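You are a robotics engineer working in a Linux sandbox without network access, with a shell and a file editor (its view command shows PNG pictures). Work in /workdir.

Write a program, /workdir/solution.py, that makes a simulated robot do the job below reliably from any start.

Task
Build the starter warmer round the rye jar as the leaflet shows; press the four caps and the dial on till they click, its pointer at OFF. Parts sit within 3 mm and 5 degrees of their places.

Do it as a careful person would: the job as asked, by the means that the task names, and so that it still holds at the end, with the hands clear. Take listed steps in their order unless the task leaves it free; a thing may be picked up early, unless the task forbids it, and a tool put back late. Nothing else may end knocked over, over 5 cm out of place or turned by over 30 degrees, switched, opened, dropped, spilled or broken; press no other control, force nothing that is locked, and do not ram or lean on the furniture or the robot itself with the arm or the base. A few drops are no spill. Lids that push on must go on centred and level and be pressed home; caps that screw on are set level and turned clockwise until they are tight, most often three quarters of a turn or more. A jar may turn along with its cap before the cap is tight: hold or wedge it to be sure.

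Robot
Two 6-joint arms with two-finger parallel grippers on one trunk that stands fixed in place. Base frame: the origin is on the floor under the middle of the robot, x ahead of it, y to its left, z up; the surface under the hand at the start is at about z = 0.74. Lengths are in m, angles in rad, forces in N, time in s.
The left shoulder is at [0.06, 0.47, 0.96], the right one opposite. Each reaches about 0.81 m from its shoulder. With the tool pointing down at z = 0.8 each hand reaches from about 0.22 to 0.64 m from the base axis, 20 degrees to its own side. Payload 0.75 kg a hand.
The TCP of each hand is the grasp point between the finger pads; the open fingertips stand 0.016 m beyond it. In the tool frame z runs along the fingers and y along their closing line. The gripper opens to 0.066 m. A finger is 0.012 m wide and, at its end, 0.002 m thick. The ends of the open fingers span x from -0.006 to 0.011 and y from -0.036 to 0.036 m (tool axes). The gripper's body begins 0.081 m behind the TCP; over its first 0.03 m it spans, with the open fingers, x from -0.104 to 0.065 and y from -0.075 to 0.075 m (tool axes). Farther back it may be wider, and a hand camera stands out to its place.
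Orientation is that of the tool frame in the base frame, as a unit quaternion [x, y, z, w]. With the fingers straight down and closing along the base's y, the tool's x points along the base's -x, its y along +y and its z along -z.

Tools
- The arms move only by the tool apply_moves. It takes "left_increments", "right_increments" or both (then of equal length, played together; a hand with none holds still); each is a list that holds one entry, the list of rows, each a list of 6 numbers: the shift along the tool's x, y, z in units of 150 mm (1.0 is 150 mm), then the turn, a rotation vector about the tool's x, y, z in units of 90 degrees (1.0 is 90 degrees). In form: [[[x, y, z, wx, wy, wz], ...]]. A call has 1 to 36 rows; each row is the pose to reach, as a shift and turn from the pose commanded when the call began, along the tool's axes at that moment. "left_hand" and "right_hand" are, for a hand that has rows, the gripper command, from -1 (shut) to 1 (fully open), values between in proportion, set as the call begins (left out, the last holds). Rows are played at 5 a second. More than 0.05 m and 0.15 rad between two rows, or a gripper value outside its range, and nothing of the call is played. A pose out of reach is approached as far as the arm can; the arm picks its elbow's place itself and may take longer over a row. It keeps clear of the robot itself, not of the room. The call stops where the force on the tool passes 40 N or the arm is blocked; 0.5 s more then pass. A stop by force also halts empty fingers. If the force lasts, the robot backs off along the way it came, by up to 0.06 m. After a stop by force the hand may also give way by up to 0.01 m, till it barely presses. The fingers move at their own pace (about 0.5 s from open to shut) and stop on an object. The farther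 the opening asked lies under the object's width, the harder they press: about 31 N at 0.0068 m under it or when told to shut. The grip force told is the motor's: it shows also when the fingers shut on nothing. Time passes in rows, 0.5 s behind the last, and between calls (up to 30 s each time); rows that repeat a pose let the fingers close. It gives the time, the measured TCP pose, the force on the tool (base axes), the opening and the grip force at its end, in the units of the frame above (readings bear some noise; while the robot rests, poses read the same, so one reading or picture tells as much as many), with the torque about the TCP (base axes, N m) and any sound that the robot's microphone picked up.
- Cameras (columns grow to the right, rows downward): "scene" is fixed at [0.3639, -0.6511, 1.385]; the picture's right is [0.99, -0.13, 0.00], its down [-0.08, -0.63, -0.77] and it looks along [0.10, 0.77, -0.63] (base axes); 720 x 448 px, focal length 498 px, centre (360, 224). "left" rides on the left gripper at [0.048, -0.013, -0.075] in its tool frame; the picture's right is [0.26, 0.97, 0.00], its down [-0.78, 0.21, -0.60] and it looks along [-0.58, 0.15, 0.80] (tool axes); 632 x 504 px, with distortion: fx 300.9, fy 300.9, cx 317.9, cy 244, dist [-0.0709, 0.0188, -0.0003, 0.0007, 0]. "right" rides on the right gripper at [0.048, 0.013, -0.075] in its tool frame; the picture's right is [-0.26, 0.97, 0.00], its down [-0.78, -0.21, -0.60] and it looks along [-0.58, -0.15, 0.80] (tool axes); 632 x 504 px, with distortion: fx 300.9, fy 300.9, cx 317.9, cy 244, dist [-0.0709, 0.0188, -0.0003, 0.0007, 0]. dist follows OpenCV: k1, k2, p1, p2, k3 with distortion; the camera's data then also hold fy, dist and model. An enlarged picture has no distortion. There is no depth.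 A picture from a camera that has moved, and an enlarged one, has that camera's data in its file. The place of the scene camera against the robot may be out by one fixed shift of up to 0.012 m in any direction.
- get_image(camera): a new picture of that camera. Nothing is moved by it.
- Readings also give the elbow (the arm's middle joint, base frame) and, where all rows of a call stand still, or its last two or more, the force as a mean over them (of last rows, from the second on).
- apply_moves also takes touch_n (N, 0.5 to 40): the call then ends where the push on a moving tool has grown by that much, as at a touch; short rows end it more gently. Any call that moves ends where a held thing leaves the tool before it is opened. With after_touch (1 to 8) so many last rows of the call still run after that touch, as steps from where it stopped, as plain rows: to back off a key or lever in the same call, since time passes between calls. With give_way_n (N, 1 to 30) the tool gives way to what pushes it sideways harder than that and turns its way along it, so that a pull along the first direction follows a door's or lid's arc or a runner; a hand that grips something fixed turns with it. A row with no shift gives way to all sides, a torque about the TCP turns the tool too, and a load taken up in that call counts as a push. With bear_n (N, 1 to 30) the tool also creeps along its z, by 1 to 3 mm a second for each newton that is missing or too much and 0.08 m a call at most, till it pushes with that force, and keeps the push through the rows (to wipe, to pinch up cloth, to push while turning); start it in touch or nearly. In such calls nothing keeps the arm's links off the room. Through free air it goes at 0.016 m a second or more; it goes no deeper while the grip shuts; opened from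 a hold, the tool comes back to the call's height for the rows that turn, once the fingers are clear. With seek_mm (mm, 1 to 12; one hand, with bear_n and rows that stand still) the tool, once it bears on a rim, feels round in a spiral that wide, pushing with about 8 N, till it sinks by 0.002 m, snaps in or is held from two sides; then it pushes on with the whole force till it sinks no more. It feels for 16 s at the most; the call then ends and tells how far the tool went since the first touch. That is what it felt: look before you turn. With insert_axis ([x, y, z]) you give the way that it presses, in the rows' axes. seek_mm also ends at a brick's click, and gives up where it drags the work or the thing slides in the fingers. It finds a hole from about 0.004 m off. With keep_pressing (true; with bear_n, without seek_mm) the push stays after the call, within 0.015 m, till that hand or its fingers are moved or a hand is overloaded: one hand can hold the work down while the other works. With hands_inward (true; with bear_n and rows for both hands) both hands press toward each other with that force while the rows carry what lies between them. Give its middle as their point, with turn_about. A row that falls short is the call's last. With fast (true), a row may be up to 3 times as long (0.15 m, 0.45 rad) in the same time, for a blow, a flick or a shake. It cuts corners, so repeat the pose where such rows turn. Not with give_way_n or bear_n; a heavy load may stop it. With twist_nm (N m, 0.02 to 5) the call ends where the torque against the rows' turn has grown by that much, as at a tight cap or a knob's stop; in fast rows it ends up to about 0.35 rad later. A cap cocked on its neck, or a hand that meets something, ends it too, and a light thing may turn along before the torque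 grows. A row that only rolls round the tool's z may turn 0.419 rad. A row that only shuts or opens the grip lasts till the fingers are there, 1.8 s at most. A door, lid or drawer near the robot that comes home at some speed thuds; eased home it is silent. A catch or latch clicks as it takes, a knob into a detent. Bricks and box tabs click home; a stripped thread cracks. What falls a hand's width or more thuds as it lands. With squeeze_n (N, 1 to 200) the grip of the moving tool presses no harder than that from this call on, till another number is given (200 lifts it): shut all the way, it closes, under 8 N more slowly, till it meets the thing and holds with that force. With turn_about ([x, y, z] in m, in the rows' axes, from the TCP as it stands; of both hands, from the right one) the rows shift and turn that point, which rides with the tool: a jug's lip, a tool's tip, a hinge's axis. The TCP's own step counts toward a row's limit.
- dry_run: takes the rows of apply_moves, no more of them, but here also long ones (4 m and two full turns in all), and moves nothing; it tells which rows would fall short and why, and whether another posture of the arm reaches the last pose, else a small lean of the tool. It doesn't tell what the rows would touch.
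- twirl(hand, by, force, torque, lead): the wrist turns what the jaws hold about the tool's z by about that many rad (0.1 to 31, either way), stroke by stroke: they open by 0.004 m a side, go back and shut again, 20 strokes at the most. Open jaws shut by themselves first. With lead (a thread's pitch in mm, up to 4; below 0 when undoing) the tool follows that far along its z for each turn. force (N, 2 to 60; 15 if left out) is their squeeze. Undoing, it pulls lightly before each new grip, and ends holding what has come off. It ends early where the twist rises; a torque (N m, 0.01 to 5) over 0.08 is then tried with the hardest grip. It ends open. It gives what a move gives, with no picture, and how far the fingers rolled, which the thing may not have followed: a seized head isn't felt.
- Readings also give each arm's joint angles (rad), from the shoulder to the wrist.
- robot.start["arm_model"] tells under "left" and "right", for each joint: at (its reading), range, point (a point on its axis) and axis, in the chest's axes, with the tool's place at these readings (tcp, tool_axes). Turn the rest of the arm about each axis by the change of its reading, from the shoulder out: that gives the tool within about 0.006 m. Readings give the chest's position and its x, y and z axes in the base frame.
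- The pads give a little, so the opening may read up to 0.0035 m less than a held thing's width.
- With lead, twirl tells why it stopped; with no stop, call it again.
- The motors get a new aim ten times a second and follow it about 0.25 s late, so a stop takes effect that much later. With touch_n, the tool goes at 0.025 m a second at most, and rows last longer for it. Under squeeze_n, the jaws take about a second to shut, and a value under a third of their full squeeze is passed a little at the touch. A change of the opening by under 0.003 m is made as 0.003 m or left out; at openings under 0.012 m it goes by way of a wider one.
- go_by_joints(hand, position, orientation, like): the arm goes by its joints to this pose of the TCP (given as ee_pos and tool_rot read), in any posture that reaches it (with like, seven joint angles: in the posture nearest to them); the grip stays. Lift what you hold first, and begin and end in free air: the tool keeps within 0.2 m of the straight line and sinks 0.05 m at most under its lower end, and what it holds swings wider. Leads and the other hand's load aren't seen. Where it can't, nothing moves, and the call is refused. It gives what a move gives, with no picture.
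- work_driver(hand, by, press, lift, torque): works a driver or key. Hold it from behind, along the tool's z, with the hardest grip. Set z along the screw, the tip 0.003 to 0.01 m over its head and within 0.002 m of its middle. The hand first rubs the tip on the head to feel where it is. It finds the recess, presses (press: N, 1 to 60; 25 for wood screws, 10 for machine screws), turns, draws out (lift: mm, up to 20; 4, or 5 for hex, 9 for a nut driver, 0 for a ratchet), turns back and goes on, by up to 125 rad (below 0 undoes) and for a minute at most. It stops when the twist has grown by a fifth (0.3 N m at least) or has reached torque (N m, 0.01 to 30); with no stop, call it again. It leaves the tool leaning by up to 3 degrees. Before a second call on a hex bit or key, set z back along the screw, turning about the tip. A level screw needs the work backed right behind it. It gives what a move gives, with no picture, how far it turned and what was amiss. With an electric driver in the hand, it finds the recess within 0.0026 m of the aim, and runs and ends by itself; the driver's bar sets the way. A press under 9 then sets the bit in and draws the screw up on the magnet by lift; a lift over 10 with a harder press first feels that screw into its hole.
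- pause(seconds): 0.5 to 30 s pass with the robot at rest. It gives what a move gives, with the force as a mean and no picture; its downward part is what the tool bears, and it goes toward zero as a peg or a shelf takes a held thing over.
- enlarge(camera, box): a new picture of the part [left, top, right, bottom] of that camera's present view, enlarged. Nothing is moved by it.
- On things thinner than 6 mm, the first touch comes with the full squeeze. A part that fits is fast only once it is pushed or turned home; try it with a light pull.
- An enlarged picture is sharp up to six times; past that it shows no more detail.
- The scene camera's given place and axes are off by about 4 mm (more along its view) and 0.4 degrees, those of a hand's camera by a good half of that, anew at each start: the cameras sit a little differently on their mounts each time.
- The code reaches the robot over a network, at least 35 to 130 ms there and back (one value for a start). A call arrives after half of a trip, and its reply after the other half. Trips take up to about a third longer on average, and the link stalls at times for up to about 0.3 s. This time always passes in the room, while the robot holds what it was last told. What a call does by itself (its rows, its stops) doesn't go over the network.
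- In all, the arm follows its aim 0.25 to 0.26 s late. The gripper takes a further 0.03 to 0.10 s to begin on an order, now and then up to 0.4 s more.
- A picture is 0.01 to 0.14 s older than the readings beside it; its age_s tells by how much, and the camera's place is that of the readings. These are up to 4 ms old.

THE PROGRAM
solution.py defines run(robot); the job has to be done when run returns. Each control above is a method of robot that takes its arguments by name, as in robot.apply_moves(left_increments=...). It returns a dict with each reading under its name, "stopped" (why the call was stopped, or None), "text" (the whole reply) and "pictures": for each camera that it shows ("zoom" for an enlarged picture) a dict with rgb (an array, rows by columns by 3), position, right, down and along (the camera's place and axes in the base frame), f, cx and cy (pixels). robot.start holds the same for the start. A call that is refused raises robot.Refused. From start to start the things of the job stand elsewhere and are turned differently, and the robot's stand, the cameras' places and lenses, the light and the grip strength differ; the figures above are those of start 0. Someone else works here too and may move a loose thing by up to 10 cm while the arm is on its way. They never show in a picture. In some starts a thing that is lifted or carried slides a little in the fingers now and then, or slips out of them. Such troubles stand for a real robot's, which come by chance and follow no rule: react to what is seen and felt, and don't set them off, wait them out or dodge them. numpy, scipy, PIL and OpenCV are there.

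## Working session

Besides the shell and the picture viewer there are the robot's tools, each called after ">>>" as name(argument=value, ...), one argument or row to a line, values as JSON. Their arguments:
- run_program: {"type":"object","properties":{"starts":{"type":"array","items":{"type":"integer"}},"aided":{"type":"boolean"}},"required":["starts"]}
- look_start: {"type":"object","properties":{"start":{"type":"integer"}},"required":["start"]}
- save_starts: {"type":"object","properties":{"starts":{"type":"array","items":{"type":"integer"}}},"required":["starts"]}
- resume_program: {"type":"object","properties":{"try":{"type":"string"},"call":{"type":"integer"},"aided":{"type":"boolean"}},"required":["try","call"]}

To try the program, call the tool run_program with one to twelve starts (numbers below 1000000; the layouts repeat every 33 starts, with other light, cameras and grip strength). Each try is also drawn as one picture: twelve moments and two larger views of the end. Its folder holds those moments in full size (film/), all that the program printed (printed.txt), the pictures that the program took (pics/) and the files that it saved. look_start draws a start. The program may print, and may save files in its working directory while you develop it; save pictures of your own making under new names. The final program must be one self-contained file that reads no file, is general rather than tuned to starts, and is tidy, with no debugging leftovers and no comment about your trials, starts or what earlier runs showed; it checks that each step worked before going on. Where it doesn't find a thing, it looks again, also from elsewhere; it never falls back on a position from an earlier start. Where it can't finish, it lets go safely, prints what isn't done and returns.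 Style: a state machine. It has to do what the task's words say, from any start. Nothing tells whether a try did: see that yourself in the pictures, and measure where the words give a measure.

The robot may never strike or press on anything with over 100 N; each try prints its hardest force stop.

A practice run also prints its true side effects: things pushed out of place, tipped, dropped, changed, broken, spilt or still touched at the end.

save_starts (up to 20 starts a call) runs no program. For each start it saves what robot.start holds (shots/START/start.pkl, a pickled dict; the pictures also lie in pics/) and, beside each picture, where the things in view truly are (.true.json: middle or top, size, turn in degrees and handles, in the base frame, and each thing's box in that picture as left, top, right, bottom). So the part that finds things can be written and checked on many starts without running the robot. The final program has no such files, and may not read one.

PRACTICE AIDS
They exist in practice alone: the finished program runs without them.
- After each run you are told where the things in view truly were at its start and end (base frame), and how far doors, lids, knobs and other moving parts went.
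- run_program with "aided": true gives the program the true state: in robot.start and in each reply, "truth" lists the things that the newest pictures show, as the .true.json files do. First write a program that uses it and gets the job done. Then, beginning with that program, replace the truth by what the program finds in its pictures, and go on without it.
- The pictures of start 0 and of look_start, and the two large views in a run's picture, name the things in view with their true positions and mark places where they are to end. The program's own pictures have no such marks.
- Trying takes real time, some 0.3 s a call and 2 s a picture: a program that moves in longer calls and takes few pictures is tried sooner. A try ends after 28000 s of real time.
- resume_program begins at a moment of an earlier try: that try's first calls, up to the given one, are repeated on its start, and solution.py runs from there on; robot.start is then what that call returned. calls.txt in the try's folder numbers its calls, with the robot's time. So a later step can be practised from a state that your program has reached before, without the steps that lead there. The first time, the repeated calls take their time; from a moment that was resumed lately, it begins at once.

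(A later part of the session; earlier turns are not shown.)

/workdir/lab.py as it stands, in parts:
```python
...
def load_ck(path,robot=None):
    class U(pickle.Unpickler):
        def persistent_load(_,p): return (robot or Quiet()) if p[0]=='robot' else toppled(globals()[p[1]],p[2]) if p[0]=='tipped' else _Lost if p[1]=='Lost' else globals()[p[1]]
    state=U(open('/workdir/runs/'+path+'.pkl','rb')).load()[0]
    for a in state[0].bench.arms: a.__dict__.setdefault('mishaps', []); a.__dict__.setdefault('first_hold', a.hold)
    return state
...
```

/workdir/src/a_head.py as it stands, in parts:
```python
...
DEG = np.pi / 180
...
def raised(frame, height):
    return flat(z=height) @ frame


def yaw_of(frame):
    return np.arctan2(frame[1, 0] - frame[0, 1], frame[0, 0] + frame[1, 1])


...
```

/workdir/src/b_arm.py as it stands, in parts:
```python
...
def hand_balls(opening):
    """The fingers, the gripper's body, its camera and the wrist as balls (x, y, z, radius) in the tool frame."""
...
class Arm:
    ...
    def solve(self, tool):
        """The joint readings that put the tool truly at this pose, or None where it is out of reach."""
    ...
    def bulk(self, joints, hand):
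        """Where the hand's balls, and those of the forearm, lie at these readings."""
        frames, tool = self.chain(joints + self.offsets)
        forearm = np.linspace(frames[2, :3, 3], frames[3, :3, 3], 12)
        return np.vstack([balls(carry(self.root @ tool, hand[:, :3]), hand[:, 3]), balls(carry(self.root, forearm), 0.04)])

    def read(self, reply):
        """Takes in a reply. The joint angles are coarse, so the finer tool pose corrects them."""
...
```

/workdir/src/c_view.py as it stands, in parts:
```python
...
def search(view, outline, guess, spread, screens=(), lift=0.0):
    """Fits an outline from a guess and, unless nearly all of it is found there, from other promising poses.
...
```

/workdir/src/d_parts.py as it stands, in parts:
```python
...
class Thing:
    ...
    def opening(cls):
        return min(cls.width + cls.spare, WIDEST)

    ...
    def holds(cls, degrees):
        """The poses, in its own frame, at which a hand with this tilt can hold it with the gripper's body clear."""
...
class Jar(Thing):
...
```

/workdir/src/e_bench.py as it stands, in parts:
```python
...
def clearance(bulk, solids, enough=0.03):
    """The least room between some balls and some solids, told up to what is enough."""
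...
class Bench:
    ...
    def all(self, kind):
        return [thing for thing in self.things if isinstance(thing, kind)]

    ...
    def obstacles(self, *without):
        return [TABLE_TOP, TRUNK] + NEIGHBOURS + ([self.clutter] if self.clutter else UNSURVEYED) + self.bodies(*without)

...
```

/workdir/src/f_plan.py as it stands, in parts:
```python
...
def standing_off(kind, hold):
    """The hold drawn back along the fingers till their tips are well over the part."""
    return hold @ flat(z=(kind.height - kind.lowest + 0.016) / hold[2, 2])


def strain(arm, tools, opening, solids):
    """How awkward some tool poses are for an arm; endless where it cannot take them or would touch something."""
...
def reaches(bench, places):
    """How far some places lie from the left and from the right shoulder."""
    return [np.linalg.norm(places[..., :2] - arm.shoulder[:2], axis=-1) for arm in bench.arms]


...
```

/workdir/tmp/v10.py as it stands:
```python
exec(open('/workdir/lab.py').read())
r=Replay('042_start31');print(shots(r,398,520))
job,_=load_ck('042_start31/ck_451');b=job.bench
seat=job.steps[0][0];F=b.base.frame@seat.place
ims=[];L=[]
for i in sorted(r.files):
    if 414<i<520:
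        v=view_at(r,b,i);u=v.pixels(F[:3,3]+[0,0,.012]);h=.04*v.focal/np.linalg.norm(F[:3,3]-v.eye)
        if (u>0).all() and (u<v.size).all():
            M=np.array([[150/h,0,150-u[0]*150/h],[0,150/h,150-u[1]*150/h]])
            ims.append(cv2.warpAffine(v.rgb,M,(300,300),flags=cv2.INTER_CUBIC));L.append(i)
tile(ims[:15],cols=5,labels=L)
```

View /workdir/tmp/a.png

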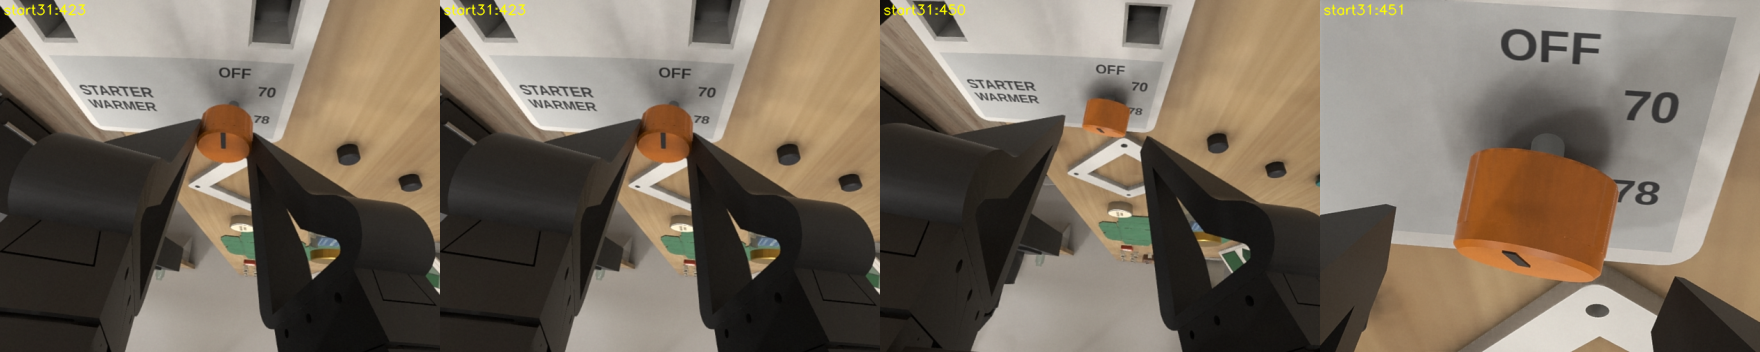

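```bash
cd /workdir; sed -i "s/;print(shots(r,398,520))//" tmp/v10.py; python3 tmp/v10.py; grep -n "class Dial" -A42 src/d_parts.py; grep -n "^class Thing" -A75 src/d_parts.py
```

```text
185:class Dial(Thing):
186-    """Its pointer lies along x."""
187-    name, colour, radius, height = "dial", "orange", 0.013, 0.017
188-    levels = (0.004, 0.016)
189-    least, hint, width, lowest, clicks = 0.6, 0.1, 0.026, 0.004, True
190-    solids = [drum(radius, 0, height)]
191-    shape = Shape(lathe((radius, 0), (radius, 0.0152), (radius - MM, 0.0162)))
192-    pointer = Shape(block(0.002, 0.0125, -0.00095, 0.00095, 0.0162, height).corners)
193-
194-    @classmethod
195-    def rim(cls, eye):
196-        return [("teal", -1, cls.shape.silhouette(eye))]
197-
198-    @classmethod
199-    def outline(cls, eye):
200-        pointer = cls.pointer.silhouette(eye, 0.0007)
201-        return cls.rim(eye) + [("red", -1, pointer[abs(pointer[:, 3]) > 0.5])]
202-
203-    @classmethod
204-    def turned(cls, frame, views):
205-        rings = carry(frame, [arc(radius, cls.height, 90)[:, :3] for radius in (0.005, 0.007, 0.009, 0.0105)])
206-        light = sum(np.where(view.shows(rings), sample(view.feature("red"), view.pixels(rings)), 255) for view in views)
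207-        return frame @ flat(yaw=(light.sum(0).argmin() + 0.5) * 4 * DEG)
208-
209-
210-class Plate(Thing):
211-    name, colour, radius, height = "heat plate", "steel", 0.029, 0.012
212-    levels = (height,)
213-    least, width, lowest, leeway = 0.8, 0.058, 0.004, 0.0022
214-    solids = [drum(radius, 0, height)]
215-
216-    @classmethod
217-    def outline(cls, eye):
218-        return [("blue", 1, arc(0.02755, cls.height, 72))]
219-
220-
221-class Jar(Thing):
222-    name, colour, radius, height = "jar", "gold", 0.027, 0.076
223-    levels = (0.065, 0.074)
224-    least, width, lowest, tilts, leeway, heavy = 0.6, 0.054, 0.054, (-20, 60), 0.0018, True
225-    solids = [drum(radius, 0, height)]
226-    shape = Shape(lathe((0.0265, 0.063), (0.0265, 0.074), (0.0255, 0.075)))
227-
12:class Thing:
13-    """Something on the table. Its frame lies in the middle of its foot, unless its kind says otherwise."""
14-    period = 0.0  # the turn after which it looks the same; 0 for a round thing
15-    floor = TABLE  # the height of its frame where it waits
16-    levels = (0.0,)  # the heights in its frame at which its pattern is seen
17-    least = 0.75  # the likeness to its pattern that a find must have
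18-    hint, sure = 0.22, 0.55  # the share of its outline that has to be found from afar, and from close by
19-    grips = ((0.0, 0.0, np.arange(0, 360, 15) * DEG),)  # where it may be held, and which ways the hand may face
20-    lowest = 0.0025  # how far down the fingertips go on it
21-    spare = 0.016  # how much wider than its width the fingers open
22-    tilts = (-40, 45)  # how far, in degrees, the hand that holds it may tilt
23-    lift = 0.012  # how far it goes straight up from where it waits
24-    stray = (0.004, 0.004, 0.003, 0.004, 0.004, 0.2)  # how far it may shift and turn from its seat, in its own axes
25-    leeway = 0.0035  # how far from there it may show and yet count as in its seat
26-    sturdy = True  # whether it stays put in the fingers while it is felt into its seat
27-    clicks = False  # whether it has to be pressed on till it clicks
28-    heavy = False  # whether it strains a stretched arm
29-    racked = False  # whether it waits upright in a rack
30-    crown, stance = -1.0, None  # the height above which it shows well among others, and how far it may lean in its rack
31-    flush = False  # whether its edges lie flush with the fingers that hold it
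32-    play = (0.003, 0.0015, 0.003, 0.015, 0.03, 0.03)  # how far it may shift and turn between the fingers, in the tool's axes
33-
34-    def __init__(self, frame):
35-        self.frame = self.home = frame
36-        self.riders = []  # the things that stand in it or on it
37-
38-    def move(self, frame):
39-        """Notes a new pose, for its riders too."""
40-        for rider in self.riders:
41-            rider.frame = frame @ inverse(self.frame) @ rider.frame
42-        self.frame = frame
43-
44-    def bodies(self):
45-        return [solid.at(self.frame) for solid in self.solids]
46-
47-    @classmethod
48-    def gripped(cls, frame):
49-        """Its pose once the fingers have shut on it: they straighten what leans in a slot."""
50-        return level(frame) if cls.racked else frame
51-
52-    @classmethod
53-    def opening(cls):
54-        return min(cls.width + cls.spare, WIDEST)
55-
56-    @classmethod
57-    @lru_cache(maxsize=None)
58-    def skin(cls):
59-        return np.vstack([solid.skin() for solid in cls.solids])
60-
61-    @classmethod
62-    def pinch(cls, hold):
63-        """The middle of where the finger pads meet it, in the tool frame."""
64-        return PAD[carry(hold, PAD)[:, 2] < cls.height].mean(0)
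65-
66-    @classmethod
67-    @lru_cache(maxsize=None)
68-    def holds(cls, degrees):
69-        """The poses, in its own frame, at which a hand with this tilt can hold it with the gripper's body clear."""
70-        tilt, body, holds = degrees * DEG, hand_balls(WIDEST)[hand_balls(WIDEST)[:, 3] > 0], []
71-        for x, y, facings in cls.grips:
72-            for facing in facings:
73-                hold = pointing_down((0, 0, 0), facing, tilt)
74-                hold[2, 3] = cls.lowest - carry(hold, PAD)[:, 2].min()
75-                hold[:2, 3] = (x, y) - carry(hold, cls.pinch(hold))[:2]
76-                if all((solid.gap(carry(hold, body[:, :3])) > body[:, 3]).all() for solid in cls.solids):
77-                    holds.append(hold)
78-        return holds
79-
80-    @classmethod
81-    def yaws(cls):
82-        return np.arange(0, cls.period, 5 * DEG) if cls.period else np.zeros(1)
83-
84-    @classmethod
85-    def mosaic(cls, views, grid):
86-        """How much of the thing's colour the views show at each cell, and which cells they show."""
87-        total, count = 0, 0Traceback (most recent call last):
  File "/workdir/tmp/v10.py", line 3, in <module>
    job,_=load_ck('042_start31/ck_451');b=job.bench
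          ~~~~~~~^^^^^^^^^^^^^^^^^^^^^^
  File "<string>", line 92, in load_ck
AttributeError: Can't get attribute 'Refused' on <module '__main__' from '/workdir/tmp/v10.py'>
```

View /workdir/tmp/a.png

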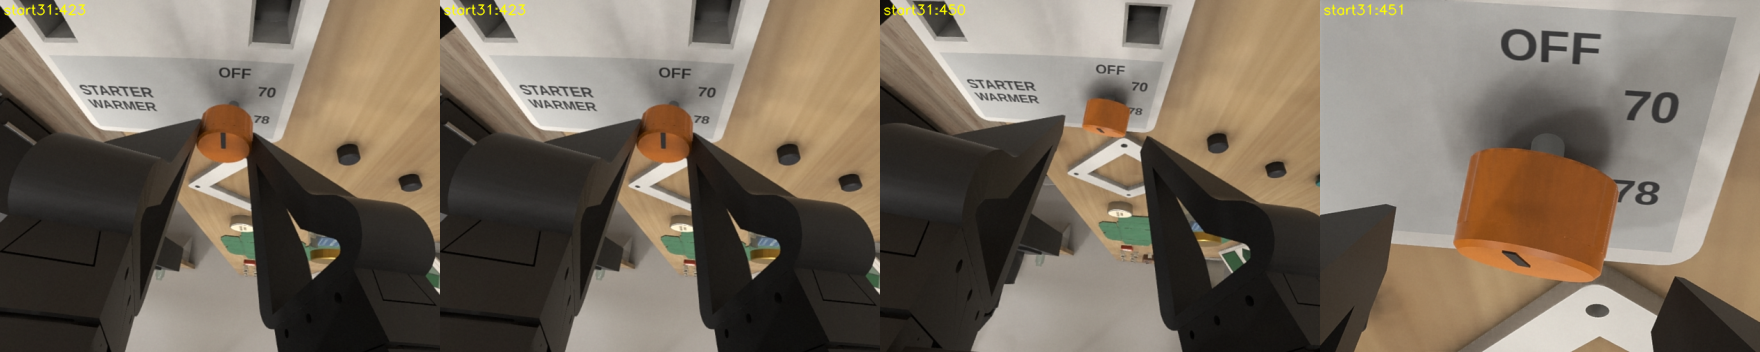

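```bash
cd /workdir; cat >> lab.py <<'E'
class Refused(Exception): pass
E
python3 tmp/v10.py && echo ok
```

```text
ok
```

View /workdir/tmp/a.png

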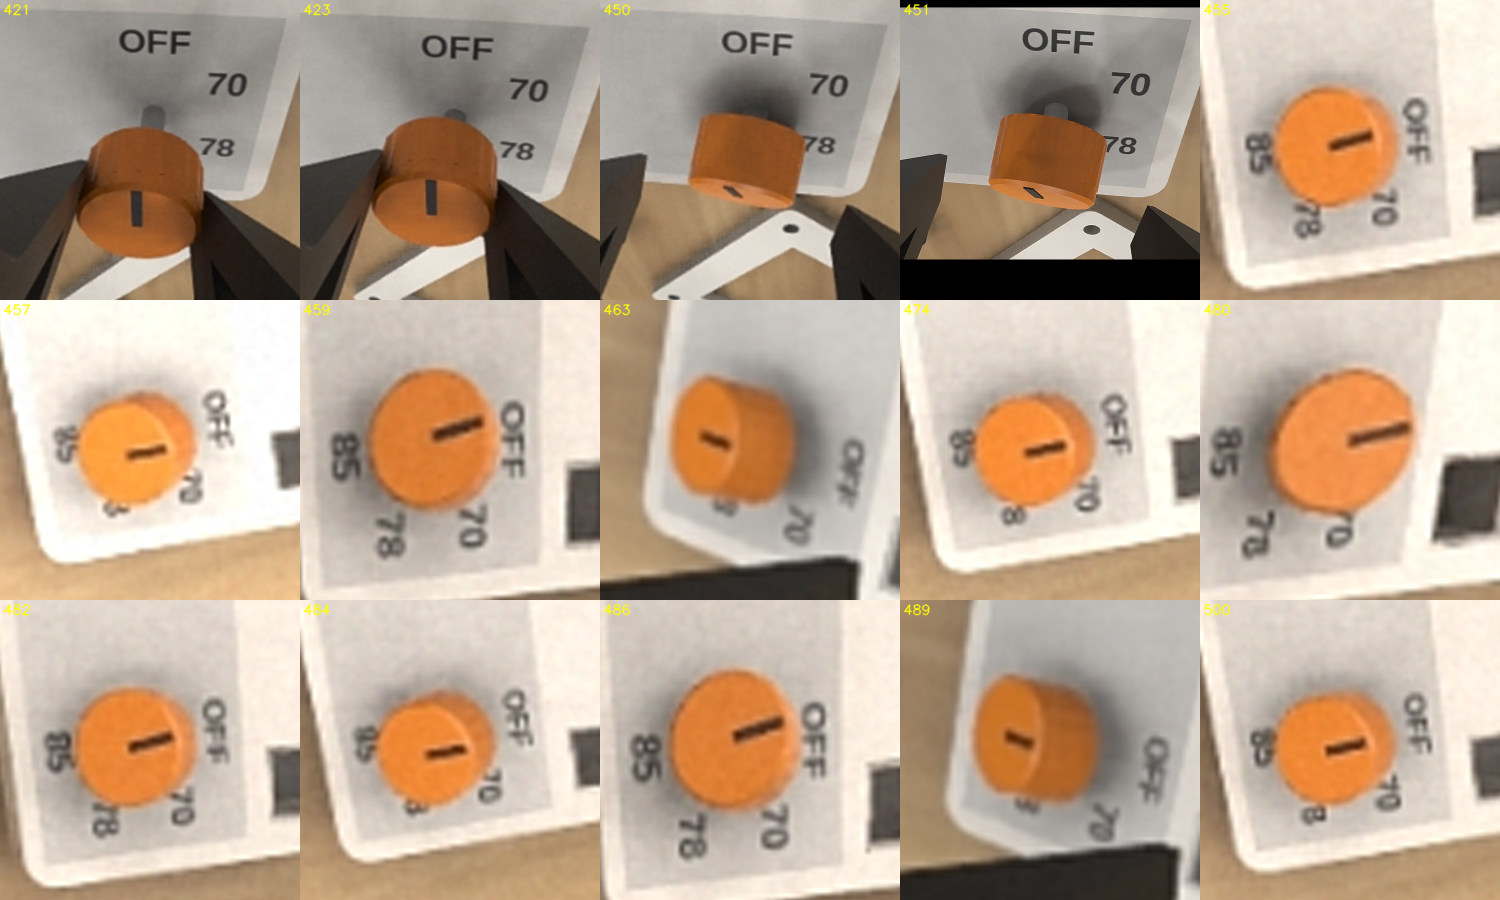

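```bash
cd /workdir; cat > tmp/k2.py <<'E'
import glob,re,sys
for kind in sys.argv[1:]:
  print('==',kind)
  n=0;plain=[]
  for f in sorted(glob.glob('/workdir/runs/0[34][0-9]_start*/trace.txt')):
    if f.split('/')[-2][:3] not in('031','032','035','036','042'): continue
    L=open(f).read().split('\n');cur=None;rec=[]
    for l in L:
        m=re.match(r'(pick|reseat|push) (\w+)',l)
        if m:
            if rec and any(r.startswith('down') for r in rec):
                n+=1
                if any(r.startswith('seek') for r in rec): print(f.split('/')[-2],tilt,' | '.join(rec)[:230])
                else: plain.append([r for r in rec if r.startswith('down')][0].split()[1])
            cur=m.group(2) if m.group(1)=='pick' else None;rec=[];tilt=re.search(r'tilt (\S+)',l).group(1);continue
        if cur==kind:
            s=l.strip()
            if s.startswith('glide'): last=s.split()[-1]
            if s.startswith('seek'): rec.append('seek@%s '%last+' '.join(s[4:].replace('[','').replace(']','').split()[:3]))
            if s.startswith('down'): rec.append('down '+s.split()[1])
            if 'heard' in s: rec.append('CLICK')
            if s.startswith('check'): rec.append('check '+' '.join(s[5:].replace('[','').split()[:4]))
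            if s.startswith('Setback'): rec.append(s[:40])
  print(n,'plain downs',sorted(map(float,plain)) if len(plain)<60 else __import__('numpy').percentile(list(map(float,plain)),[0,10,50,90,100]))
E
python3 tmp/k2.py dial cap; grep -n "^def search" -A32 src/c_view.py;  grep -n "^def fit" -A45 src/c_view.py
```

```text
== dial
031_start18 -5 seek@0.4,-0.7,11/13 -0.8 -0. 0.5 | down 0.5 | CLICK | check -0.6 -0.2 0.8 1.9
031_start4 5 seek@0.3,-0.5,11/9 -0.4 0.2 0.7 | down 0.7 | CLICK | check -0.2 0.8 0.4 1.
032_start44 -0 seek@0.5,0.4,11/8 -0.2 -0.5 1.4 | down 1.4 | CLICK | check -1.2 0.4 -0.3 1.3
032_start47 -10 seek@0.6,-0.2,11/10 -0. -0.2 2.7 | down 2.7 | CLICK | check 0. -0.2 1.5 2.2 | Setback: the dial does not sit right.
032_start48 10 seek@0.1,-0.1,11/8 -0. 0.3 2.4 | down 2.4 | check 0.4 -0.1 2. 2.5
035_start66 -5 seek@1.1,-0.7,11/9 -0.2 0.9 1.5 | down 1.5 | check -0. 0.3 2.1 1.4
035_start67 10 seek@0.4,-0.6,11/8 -0.7 -0.2 2.7 | down 2.7 | check 0.5 0.2 1.5 0.8
035_start69 10 seek@-0.1,-0.7,10/8 -0.6 -0.4 0.7 | down 0.7 | CLICK | check 0. 0.4 0.4 1.5
035_start70 -0 seek@0.5,0.5,10/10 -0. 0. 0.6 | down 0.6 | check -0.5 -0.3 1.5 1.2
035_start71 15 seek@1.1,-0.9,11/14 -0.3 -0.6 0.5 | down 0.5 | check 0.1 0.1 1.4 1.6
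035_start73 -5 seek@-0.2,-0.2,11/9 -0.1 0.9 1.4 | down 1.4 | check -0.5 1.1 1.4 1.3
035_start74 -15 seek@0.7,-0.3,11/9 0.3 -0.3 1.9 | down 1.9 | CLICK | check -0.2 -0.2 1.5 1.6 | Setback: the dial does not sit right.
035_start76 -5 seek@0.3,-0.2,11/13 -0.4 0.4 1. | down 1.0 | CLICK | check -0.6 0.1 0.9 1.
036_start103 -0 seek@0.6,0.4,11/9 0.7 0.5 4. | down 4.0 | check -0.7 -0. 1.7 0.8
036_start104 15 seek@0.8,-0.5,10/8 -0.5 -0.4 0.1 | down 0.1 | check -0.1 -0.2 0.9 1.3
036_start108 -10 seek@0.5,-0.9,12/9 -0.9 -0.4 2.2 | down 2.2 | check -0.7 0.2 2.2 1.8
036_start82 -10 seek@0.7,-0.7,11/9 0.5 -0. 1.2 | down 1.2 | CLICK | check 0. -0.3 1.2 2.1
042_start20 -15 seek@-0.2,-0.3,11/10 -0.3 -0.4 1.5 | down 1.5 | CLICK | check -0.4 0.1 0.9 2.2
042_start23 -0 CLICK | seek@-0.1,0.4,10/9 0.2 -0. -0.6 | down -0.6 | check -0.5 0.4 0.2 1.9
042_start26 10 seek@0.1,-0.7,11/8 -1.2 0.1 3.1 | down 3.1 | check 0.6 -0.2 2. 1.5
042_start27 -0 seek@0.5,0.5,10/10 -0.1 -0.4 -0.1 | down -0.1 | check -0.1 0.2 1.6 1.7
57 plain downs [0.2, 0.2, 0.3, 0.3, 0.4, 0.6, 0.6, 0.6, 0.7, 0.7, 0.8, 0.8, 0.8, 0.8, 0.9, 0.9, 0.9, 1.0, 1.1, 1.1, 1.1, 1.2, 1.2, 1.4, 1.4, 1.4, 1.4, 1.5, 1.6, 1.7, 1.7, 1.8, 1.9, 2.0, 2.0, 2.5]
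== cap
031_start18 20 seek@0.4,-1.3,7/8 -2.6 0.1 -0.9 | down -0.9 | check -2.1 -2.3 -0.9 1.3
031_start19 30 seek@1.3,0.9,9/8 1.6 -0.2 1.5 | down 1.5 | check -8. 3.8 2.5 1. | Setback: the cap does not sit right.
031_start6 30 seek@2.0,-1.5,8/8 2.5 -7.8 -0.2 | down -0.2 | CLICK
214 plain downs [-2.4 -1.4 -0.2  4.4  9.5]
239:def search(view, outline, guess, spread, screens=(), lift=0.0):
240-    """Fits an outline from a guess and, unless nearly all of it is found there, from other promising poses.
241-
242-    These lie round the guess and, with a lift, round a pose that much higher too. To be taken, one has to fit clearly better.
243-    """
244-    def merit(found):
245-        return found.count * found.support - np.square(untwist(inverse(guess) @ found.frame) / spread).sum()
246-
247-    first = best = fit([view], outline, guess, spread, FINE, screens)
248-    for centre in [guess] + [raised(guess, lift)] * bool(lift):
249-        for start in promising(view, outline, centre, spread, screens):
250-            if best.support > 0.9:
251-                return best
252-            found = fit([view], outline, centre @ twist(start), spread, FINE[1:], screens, prior=guess)
253-            if found.support > 0.5 and found.count > 1.1 * first.count + 2 and merit(found) > max(merit(best), 1.2 * merit(first) + 3):
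254-                best = found
255-    return best
256-
257-
258-class Grid:
259-    """A level patch of the room, as a picture from above: columns along x, rows along y."""
260-
261-    def __init__(self, x0, x1, y0, y1, cell):
262-        self.xs, self.ys, self.cell = np.arange(x0, x1, cell), np.arange(y0, y1, cell), cell
263-
264-    def points(self, z):
265-        x, y = np.meshgrid(self.xs, self.ys)
266-        return np.stack([x, y, np.full_like(x, z)], -1)
267-
268-    def seen(self, view, image, z):
269-        """What a view's image shows at each cell at height z, and where it shows anything."""
270-        points = self.points(z)
271-        shown = view.shows(points[::3, ::3], margin=0.004).repeat(3, 0).repeat(3, 1)
196:def fit(views, outline, guess, spread, reaches, screens=(), prior=None):
197-    """Moves a pose till its outline lies on the pictures' edges.
198-
199-    spread is how far the pose may lie from the prior (by default the guess), along and about its own
200-    axes; reaches are the search distances of the passes, in metres.
201-    """
202-    frame, prior = guess, guess if prior is None else prior
203-    stiffness = np.diag(1 / np.square(spread))
204-    for reach in reaches:
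205-        marks = [(view, measure(view, outline, frame, reach, screens)) for view in views]
206-        for _ in range(4):
207-            information, pull, count, total = np.zeros((6, 6)), np.zeros(6), 0, 0
208-            for view, rows in marks:
209-                total += len(rows)
210-                rows = rows[rows[:, 7] > 1.5]
211-                normals, pixels = rows[:, 5:7], rows[:, 8]
212-                miss = ((view.pixels(carry(frame, rows[:, :3])) - rows[:, 3:5]) * normals).sum(1)
213-                slope = np.einsum("ni,nij->nj", normals, drift(view, frame, rows[:, :3]))
214-                weight = 1 / (1 + (miss / (0.3 * pixels)) ** 2) ** 2 / (0.7 + 0.15 * pixels) ** 2
215-                information += slope.T @ (slope * weight[:, None])
216-                pull += slope.T @ (weight * miss)
217-                count += int(((abs(miss) < 0.4 * pixels) & (rows[:, 7] > 5)).sum())
218-            pull += stiffness @ untwist(inverse(prior) @ frame)
219-            frame = frame @ twist(-np.linalg.solve(information + stiffness, pull))
220-    return Fit(frame, count / max(total, 1), count, total, information)
221-
222-
223-def promising(view, outline, guess, spread, screens):
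224-    """Yields some well distinct twists of a pose, out of very many, that put its outline on the picture's edges."""
225-    twists, votes, offsets = SCATTER * spread, -0.15 * (SCATTER ** 2).sum(1), []
226-    for name, sign, points, pixels, normals, scales in traced(view, outline, guess, screens):
227-        blur = max(0.0004 * scales.mean(), 0.8)
228-        image, across = cv2.GaussianBlur(view.feature(name), (0, 0), blur), 1.5 * blur * normals[:, None]
229-        moves = twists @ drift(view, guess, points).transpose(0, 2, 1)
230-        step = sample(image, pixels[:, None] + moves + across) - sample(image, pixels[:, None] + moves - across)
231-        votes += np.clip((step * sign if sign else np.linalg.norm(step, axis=-1)) / 15, 0, 1).sum(0)
232-        offsets.append((moves @ (normals / scales[:, None])[..., None])[::3, :, 0])
233-    for _ in range(5 * bool(offsets)):
234-        best = votes.argmax()
235-        yield twists[best]
236-        votes[np.mean(np.square(np.vstack(offsets).T - np.vstack(offsets)[:, best]), 1) < MM ** 2] = -np.inf
237-
238-
239-def search(view, outline, guess, spread, screens=(), lift=0.0):
240-    """Fits an outline from a guess and, unless nearly all of it is found there, from other promising poses.
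241-
```

```bash
cd /workdir; cat exp/t_why.py; grep -v "glide\|^   " runs/042_start25/trace.txt | cut -c1-160 | head -50; ls runs/042_start25/ck*; cat exp/t_arr.py
```

```text
exec(open('/workdir/lab.py').read())
job=load_ck(sys.argv[1])[0];b=job.bench
step=next(s for s in job.steps if not all(x.done for x in s))
for seat in [s for s in step if not s.done]:
    parts=[p for p in b.all(seat.kind) if p not in b.base.riders]
    print('seat',(b.base.frame@seat.place)[:3,3],'reach',reaches(b,(b.base.frame@seat.place)[:,3]),'parts',[(p.frame[:2,3],reaches(b,p.frame[:,3])) for p in parts])
    for tilting,taking,part,arm,hold in ways_to_take(b,parts):
        if taking<np.inf:
            o=[]
            for _,t in seat.targets(b.base.frame):
                end=t@hold;tools=[raised(end,u) for u in (seat.rise+HOVER,seat.rise/2,0)];js=[arm.solve(x) for x in tools]
                if any(j is None for j in js): o.append('unreach');continue
                js=np.array(js);bulk=np.vstack([arm.bulk(j,hand_balls(part.opening())) for j in js])
                o.append('bend %.2f wr %.2f roll %.2f clr %.1f cost %.1f'%(js[:,2].min(),js[:,4].min(),abs(js[:,5]).max(),clearance(bulk,b.obstacles(part))*1e3,strain(arm,tools,part.opening(),b.obstacles(part))))
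            print(arm.name,'tilt %.0f take %.1f'%(np.arcsin(-hold[2,0])/DEG,taking),o)
@65 124s arrange
drag pane rack left tilt -0 [0.551 0.21 ] -> [0.521 0.229] 10
@88 171s arrange
pick top frame right tilt -0 cost 1.7 [ 0.428 -0.1  ] -> [ 0.34  -0.252] 60
@131 217s arrange
pick dial left tilt -10 cost 1.7 [0.288 0.076] -> [0.356 0.32 ] -120
@170 263s arrange
pick cap right tilt -0 cost 0.9 [ 0.293 -0.002] -> [ 0.44  -0.156] 45
@214 312s arrange
pick cap right tilt -0 cost 1.0 [ 0.304 -0.053] -> [ 0.5   -0.152] -30
@251 350s arrange
drag base left tilt 35 [0.485 0.067] -> [0.353 0.03 ] -98
@303 408s arrange
drag base left tilt -0 [0.352 0.031] -> [0.339 0.043] 9
@324 431s arrange
@343 486s choose
pick dial left tilt -0 cost 1.1 [0.356 0.32 ] -> [0.3   0.132] -91
@394 547s choose
pick heat plate left tilt -0 cost 0.0 [0.358 0.232] -> [0.34  0.042] -42
@443 595s choose
Setback: the jar cannot be brought to its place.
@443 595s recover
@451 606s arrange
@451 606s choose
Setback: the jar cannot be brought to its place.
@451 606s recover
@457 612s arrange
@457 612s choose
Setback: the jar cannot be brought to its place.
@457 612s recover
@463 618s arrange
@463 618s choose
Setback: the jar cannot be brought to its place.
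@463 618s recover
@469 624s arrange
@469 624s choose
Setback: the jar cannot be brought to its place.
@469 624s recover
@475 630s arrange
@475 630s choose
Setback: the jar cannot be brought to its place.
@475 630s recover
@481 638s arrange
@481 638s choose
Setback: the jar cannot be brought to its place.
@481 638s recover
runs/042_start25/ck_131.pkl
runs/042_start25/ck_170.pkl
runs/042_start25/ck_214.pkl
runs/042_start25/ck_251.pkl
runs/042_start25/ck_303.pkl
runs/042_start25/ck_324.pkl
runs/042_start25/ck_343.pkl
runs/042_start25/ck_394.pkl
runs/042_start25/ck_443.pkl
runs/042_start25/ck_451.pkl
runs/042_start25/ck_457.pkl
runs/042_start25/ck_463.pkl
runs/042_start25/ck_469.pkl
runs/042_start25/ck_475.pkl
runs/042_start25/ck_481.pkl
runs/042_start25/ck_65.pkl
runs/042_start25/ck_88.pkl
"""offline planner: python3 exp/t_arr.py [starts or run/ck]"""
exec(open('/workdir/exp/t_lay.py').read().split("if __name__")[0])
items=list(BS.items()) if isinstance(BS,dict) else list(zip(STARTS,BS))
items=[(str(n),b) for n,b in items if len(sys.argv)<2 or str(n) in sys.argv[1:]]
for n,b in items:
    for t in b.things: t.riders=[];t.home=t.frame
    b.all(PostRack)[0].riders=b.all(Post);b.all(PaneRack)[0].riders=b.all(Pane);b.stands=[b.base.frame]
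items+=[(a,load_ck(a)[0].bench) for a in sys.argv[1:] if '/' in a]
class Dry(Job):
    def __init__(s,b):
        Bench_=globals()['Bench'];globals()['Bench']=lambda r:b
        Job.__init__(s,s);globals()['Bench']=Bench_;s.out=[];b.calibrate=lambda n:b.stands.append(b.base.frame);s.pic=None
    class Refused(Exception):pass
    def state(s,*a):pass
    def drag(s):
        d=s.plan;s.drags+=1;t=d.thing
        s.out.append('[%s %s t%.0f %.0fmm %.0fdeg]'%(t.name,d.arm.name[0],np.arcsin(-d.hold[2,0])/DEG,apart(d.path[-1],t.frame)*1e3,wrap(yaw_of(d.path[-1])-yaw_of(t.frame))/DEG));t.move(d.path[-1]);return s.arrange
    def pick(s):
        p,b=s.plan,s.bench
        if s.seat and s.pic is None:s.pic=plan_view(b,s.old)
        s.out.append(('%s:%s%.0f' if s.seat else '(%s %s%.0f)')%(type(p.part).__name__[:3],p.arm.name[0],p.cost))
        b.lifted(p.part);p.part.frame=p.target
        if s.seat: s.seat.part,s.seat.done=p.part,True;b.base.riders.append(p.part)
        else: s.asides=getattr(s,'asides',0)+1
        return s.choose if b.base.riders else s.arrange
    def recover(s):return None
    def finish(s):return None
ims=[];lab=[]
for n,b in items:
    j=Dry(b);j.old=b.base.bodies();t0=time.time();j.run(j.arrange)
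    print(n,' '.join(j.out),np.round(reaches(b,b.base.frame[:,3]),3),[round(apart(r.frame,r.home)*1e3) for r in b.all((PostRack,PaneRack))],'%.0fs'%(time.time()-t0),flush=True)
    ims.append(j.pic if j.pic is not None else plan_view(b,j.old));lab.append(n)
tile(ims,cols=3,labels=lab)
```

View /workdir/runs/042_start25/film.png

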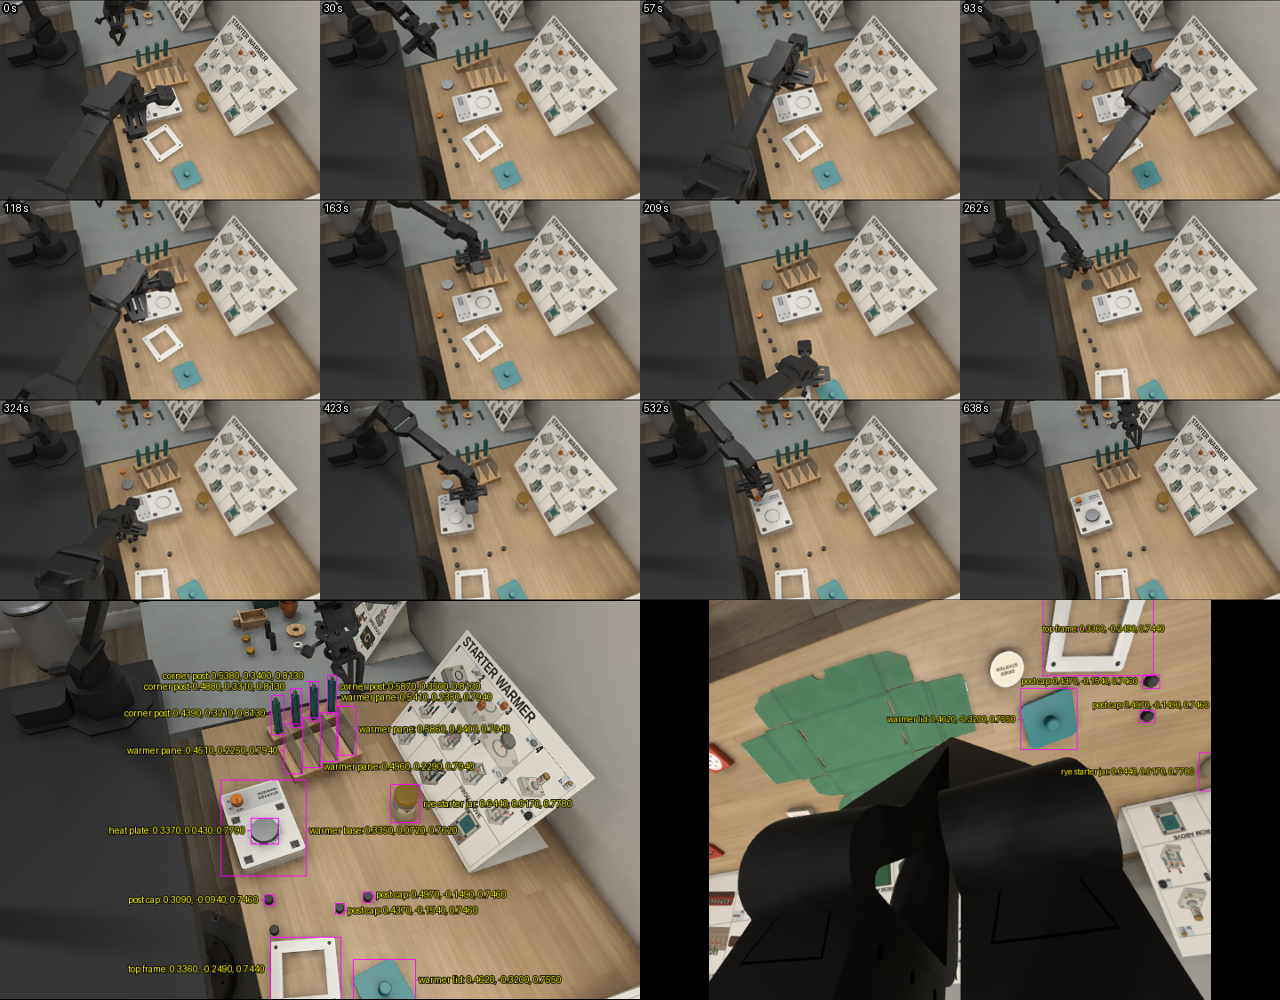

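```bash
cd /workdir; cat > tmp/w2.py <<'E'
exec(open('/workdir/lab.py').read())
job=load_ck(sys.argv[1])[0];b=job.bench
part=b.all(Jar)[0];print(part.frame[:3,3],reaches(b,part.frame[:,3]),b.all(Leaflet)[0].frame[:3,3],[a.errors[:6] for a in b.arms])
obs=b.obstacles(part)
for deg in range(30,91,5):
  for arm in b.arms:
    o=[]
    for hold in Jar.holds(deg):
        tools=part.frame@hold, raised(part.frame@hold,part.lift), part.frame@standing_off(Jar,hold)
        js=[arm.solve(t) for t in tools]
        if any(j is None for j in js): continue
        js=np.array(js);bulk=np.vstack([arm.bulk(j,hand_balls(part.opening())) for j in js])
        o.append((js[:,2].min(),'yaw %.0f bend %.2f wr %.2f sh %.2f clr %.1f cost %.1f'%(np.arctan2(hold[1,2],hold[0,2])/DEG+yaw_of(part.frame)/DEG,js[:,2].min(),js[:,4].min(),js[:,1].max(),clearance(bulk,obs)*1e3,strain(arm,tools,part.opening(),obs))))
    print(deg,arm.name,len(Jar.holds(deg)),[s for _,s in sorted(o)[::-1][:2]])
E
python3 tmp/w2.py 042_start25/ck_443; sed -n 221,240p src/d_parts.py; python3 exp/t_why.py 042_start25/ck_443 | head; grep "pick jar" runs/04[2]*/trace.txt runs/036*/trace.txt | cut -c6-120
```

```text
[0.648 0.014 0.74 ] [np.float64(0.7441742356391073), np.float64(0.7613719301505236)] [0.718 0.052 0.74 ] [array([-0.001,  0.001, -0.   ,  0.018, -0.023, -0.032]), array([ 0.002, -0.002, -0.004, -0.015, -0.002,  0.031])]
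30 left 24 []
30 right 24 []
35 left 24 []
35 right 24 []
40 left 24 []
40 right 24 []
45 left 24 []
45 right 24 []
50 left 24 []
50 right 24 []
55 left 24 []
55 right 24 []
60 left 24 []
60 right 24 []
65 left 24 []
65 right 24 []
70 left 24 []
70 right 24 []
75 left 24 []
75 right 24 []
80 left 24 []
80 right 24 []
85 left 24 []
85 right 24 []
90 left 24 []
90 right 24 []
class Jar(Thing):
    name, colour, radius, height = "jar", "gold", 0.027, 0.076
    levels = (0.065, 0.074)
    least, width, lowest, tilts, leeway, heavy = 0.6, 0.054, 0.054, (-20, 60), 0.0018, True
    solids = [drum(radius, 0, height)]
    shape = Shape(lathe((0.0265, 0.063), (0.0265, 0.074), (0.0255, 0.075)))

    @classmethod
    def outline(cls, eye):
        return [("gold", 1, cls.shape.silhouette(eye, 0.004))]


class Post(Thing):
    name, colour, radius, period, floor = "post", "teal", 0.009, QUARTER, RACK_FLOOR
    shoulder, height, racked = 0.118, 0.134, True
    levels = (0.03, 0.05, 0.07, 0.09, 0.11)
    solids = [slab(0.008, 0.008, 0, shoulder), drum(0.003, shoulder, height)]
    grips = ((0.0, 0.0, np.arange(4) * QUARTER),)
    least, width, spare, lowest, tilts, lift = 0.4, 0.016, 0.012, 0.075, (-25, 10), 0.028
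    sure, flush, leeway = 0.45, True, 0.0045
seat [0.34  0.041 0.785] reach [np.float64(0.5121095244282969), np.float64(0.5831297066840203)] parts [(array([0.648, 0.014]), [np.float64(0.7441742356391073), np.float64(0.7613719301505236)])]
042_start20/trace.txt:pick jar right tilt 10 cost 0.7 [ 0.41 -0.35] -> [0.36  0.038] -20
042_start21/trace.txt:pick jar right tilt 40 cost 4.9 [ 0.642 -0.048] -> [ 0.34  -0.084] 75
042_start21/trace.txt:pick jar left tilt 15 cost 1.2 [ 0.34  -0.082] -> [0.394 0.09 ] 15
042_start22/trace.txt:pick jar left tilt 35 cost 2.7 [0.613 0.064] -> [0.488 0.152] 45
042_start22/trace.txt:pick jar left tilt -0 cost 0.0 [0.489 0.152] -> [0.351 0.044] -27
042_start23/trace.txt:pick jar right tilt 45 cost 6.4 [ 0.63  -0.021] -> [0.452 0.028] 60
042_start23/trace.txt:pick jar left tilt 10 cost 0.5 [0.452 0.029] -> [0.337 0.069] -6
042_start24/trace.txt:pick jar left tilt 35 cost 3.3 [0.642 0.081] -> [0.46  0.028] 30
042_start24/trace.txt:pick jar left tilt 10 cost 0.6 [0.461 0.027] -> [0.338 0.056] -5
042_start26/trace.txt:pick jar left tilt 35 cost 3.2 [0.646 0.089] -> [0.456 0.028] -60
042_start26/trace.txt:pick jar left tilt 10 cost 0.5 [0.456 0.027] -> [0.337 0.064] -2
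042_start27/trace.txt:pick jar right tilt 10 cost 0.4 [ 0.518 -0.098] -> [0.337 0.035] 17
042_start28/trace.txt:pick jar right tilt 15 cost 1.8 [ 0.525 -0.282] -> [0.35  0.079] 66
042_start29/trace.txt:pick jar right tilt 60 cost 9.1 [ 0.672 -0.056] -> [ 0.4   -0.048] 120
042_start29/trace.txt:pick jar right tilt 50 cost 8.8 [ 0.672 -0.054] -> [ 0.4   -0.048] 90
042_start29/trace.txt:pick jar right tilt 50 cost 9.8 [ 0.67  -0.055] -> [ 0.4   -0.048] 90
042_start29/trace.txt:pick jar left tilt 15 cost 1.2 [ 0.399 -0.047] -> [0.38  0.067] 13
042_start30/trace.txt:pick jar right tilt 40 cost 4.4 [ 0.648 -0.072] -> [ 0.34  -0.092] 60
042_start30/trace.txt:pick jar left tilt 15 cost 1.6 [ 0.339 -0.091] -> [0.384 0.077] -0
036_start103/trace.txt:pick jar right tilt 10 cost 0.6 [ 0.559 -0.331] -> [0.362 0.041] 51
036_start104/trace.txt:pick jar right tilt 35 cost 6.9 [ 0.666 -0.114] -> [0.392 0.054] 67
036_start105/trace.txt:pick jar right tilt 25 cost 4.2 [ 0.588 -0.057] -> [0.348 0.052] 11
036_start108/trace.txt:pick jar right tilt 25 cost 3.7 [ 0.578 -0.056] -> [0.352 0.06 ] 14
036_start112/trace.txt:pick jar right tilt 15 cost 1.2 [ 0.419 -0.205] -> [0.358 0.061] -10
036_start78/trace.txt:pick jar left tilt 55 cost 9.2 [0.645 0.036] -> [0.372 0.188] 75
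036_start78/trace.txt:pick jar left tilt 60 cost 10.7 [0.647 0.037] -> [0.372 0.188] 75
036_start78/trace.txt:pick jar left tilt 45 cost 10.8 [0.648 0.038] -> [0.372 0.188] 75
036_start78/trace.txt:pick jar left tilt 45 cost 9.5 [0.649 0.038] -> [0.344 0.272] -75
036_start78/trace.txt:pick jar left tilt 55 cost 12.3 [0.649 0.036] -> [0.364 0.192] 75
036_start80/trace.txt:pick jar left tilt 40 cost 4.8 [0.603 0.002] -> [ 0.432 -0.02 ] 30
036_start80/trace.txt:pick jar right tilt 10 cost 0.4 [ 0.432 -0.02 ] -> [0.339 0.037] 19
036_start81/trace.txt:pick jar right tilt 10 cost 1.1 [ 0.388 -0.241] -> [0.344 0.057] 65
036_start82/trace.txt:pick jar left tilt 35 cost 3.7 [0.62  0.044] -> [ 0.3   -0.076] -75
036_start82/trace.txt:pick jar left tilt 10 cost 0.6 [ 0.3   -0.078] -> [0.341 0.053] 9
036_start83/trace.txt:pick jar right tilt 20 cost 1.9 [ 0.582 -0.118] -> [0.338 0.029] 26
036_start84/trace.txt:pick jar right tilt 40 cost 4.8 [ 0.656 -0.072] -> [ 0.304 -0.056] 90
036_start84/trace.txt:pick jar left tilt 5 cost 0.2 [ 0.304 -0.055] -> [0.347 0.065] 11
036_start84/trace.txt:pick jar left tilt 10 cost 0.9 [ 0.304 -0.085] -> [0.347 0.065] 12
036_start99/trace.txt:pick jar right tilt 25 cost 3.5 [ 0.547 -0.019] -> [0.349 0.06 ] 16
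```

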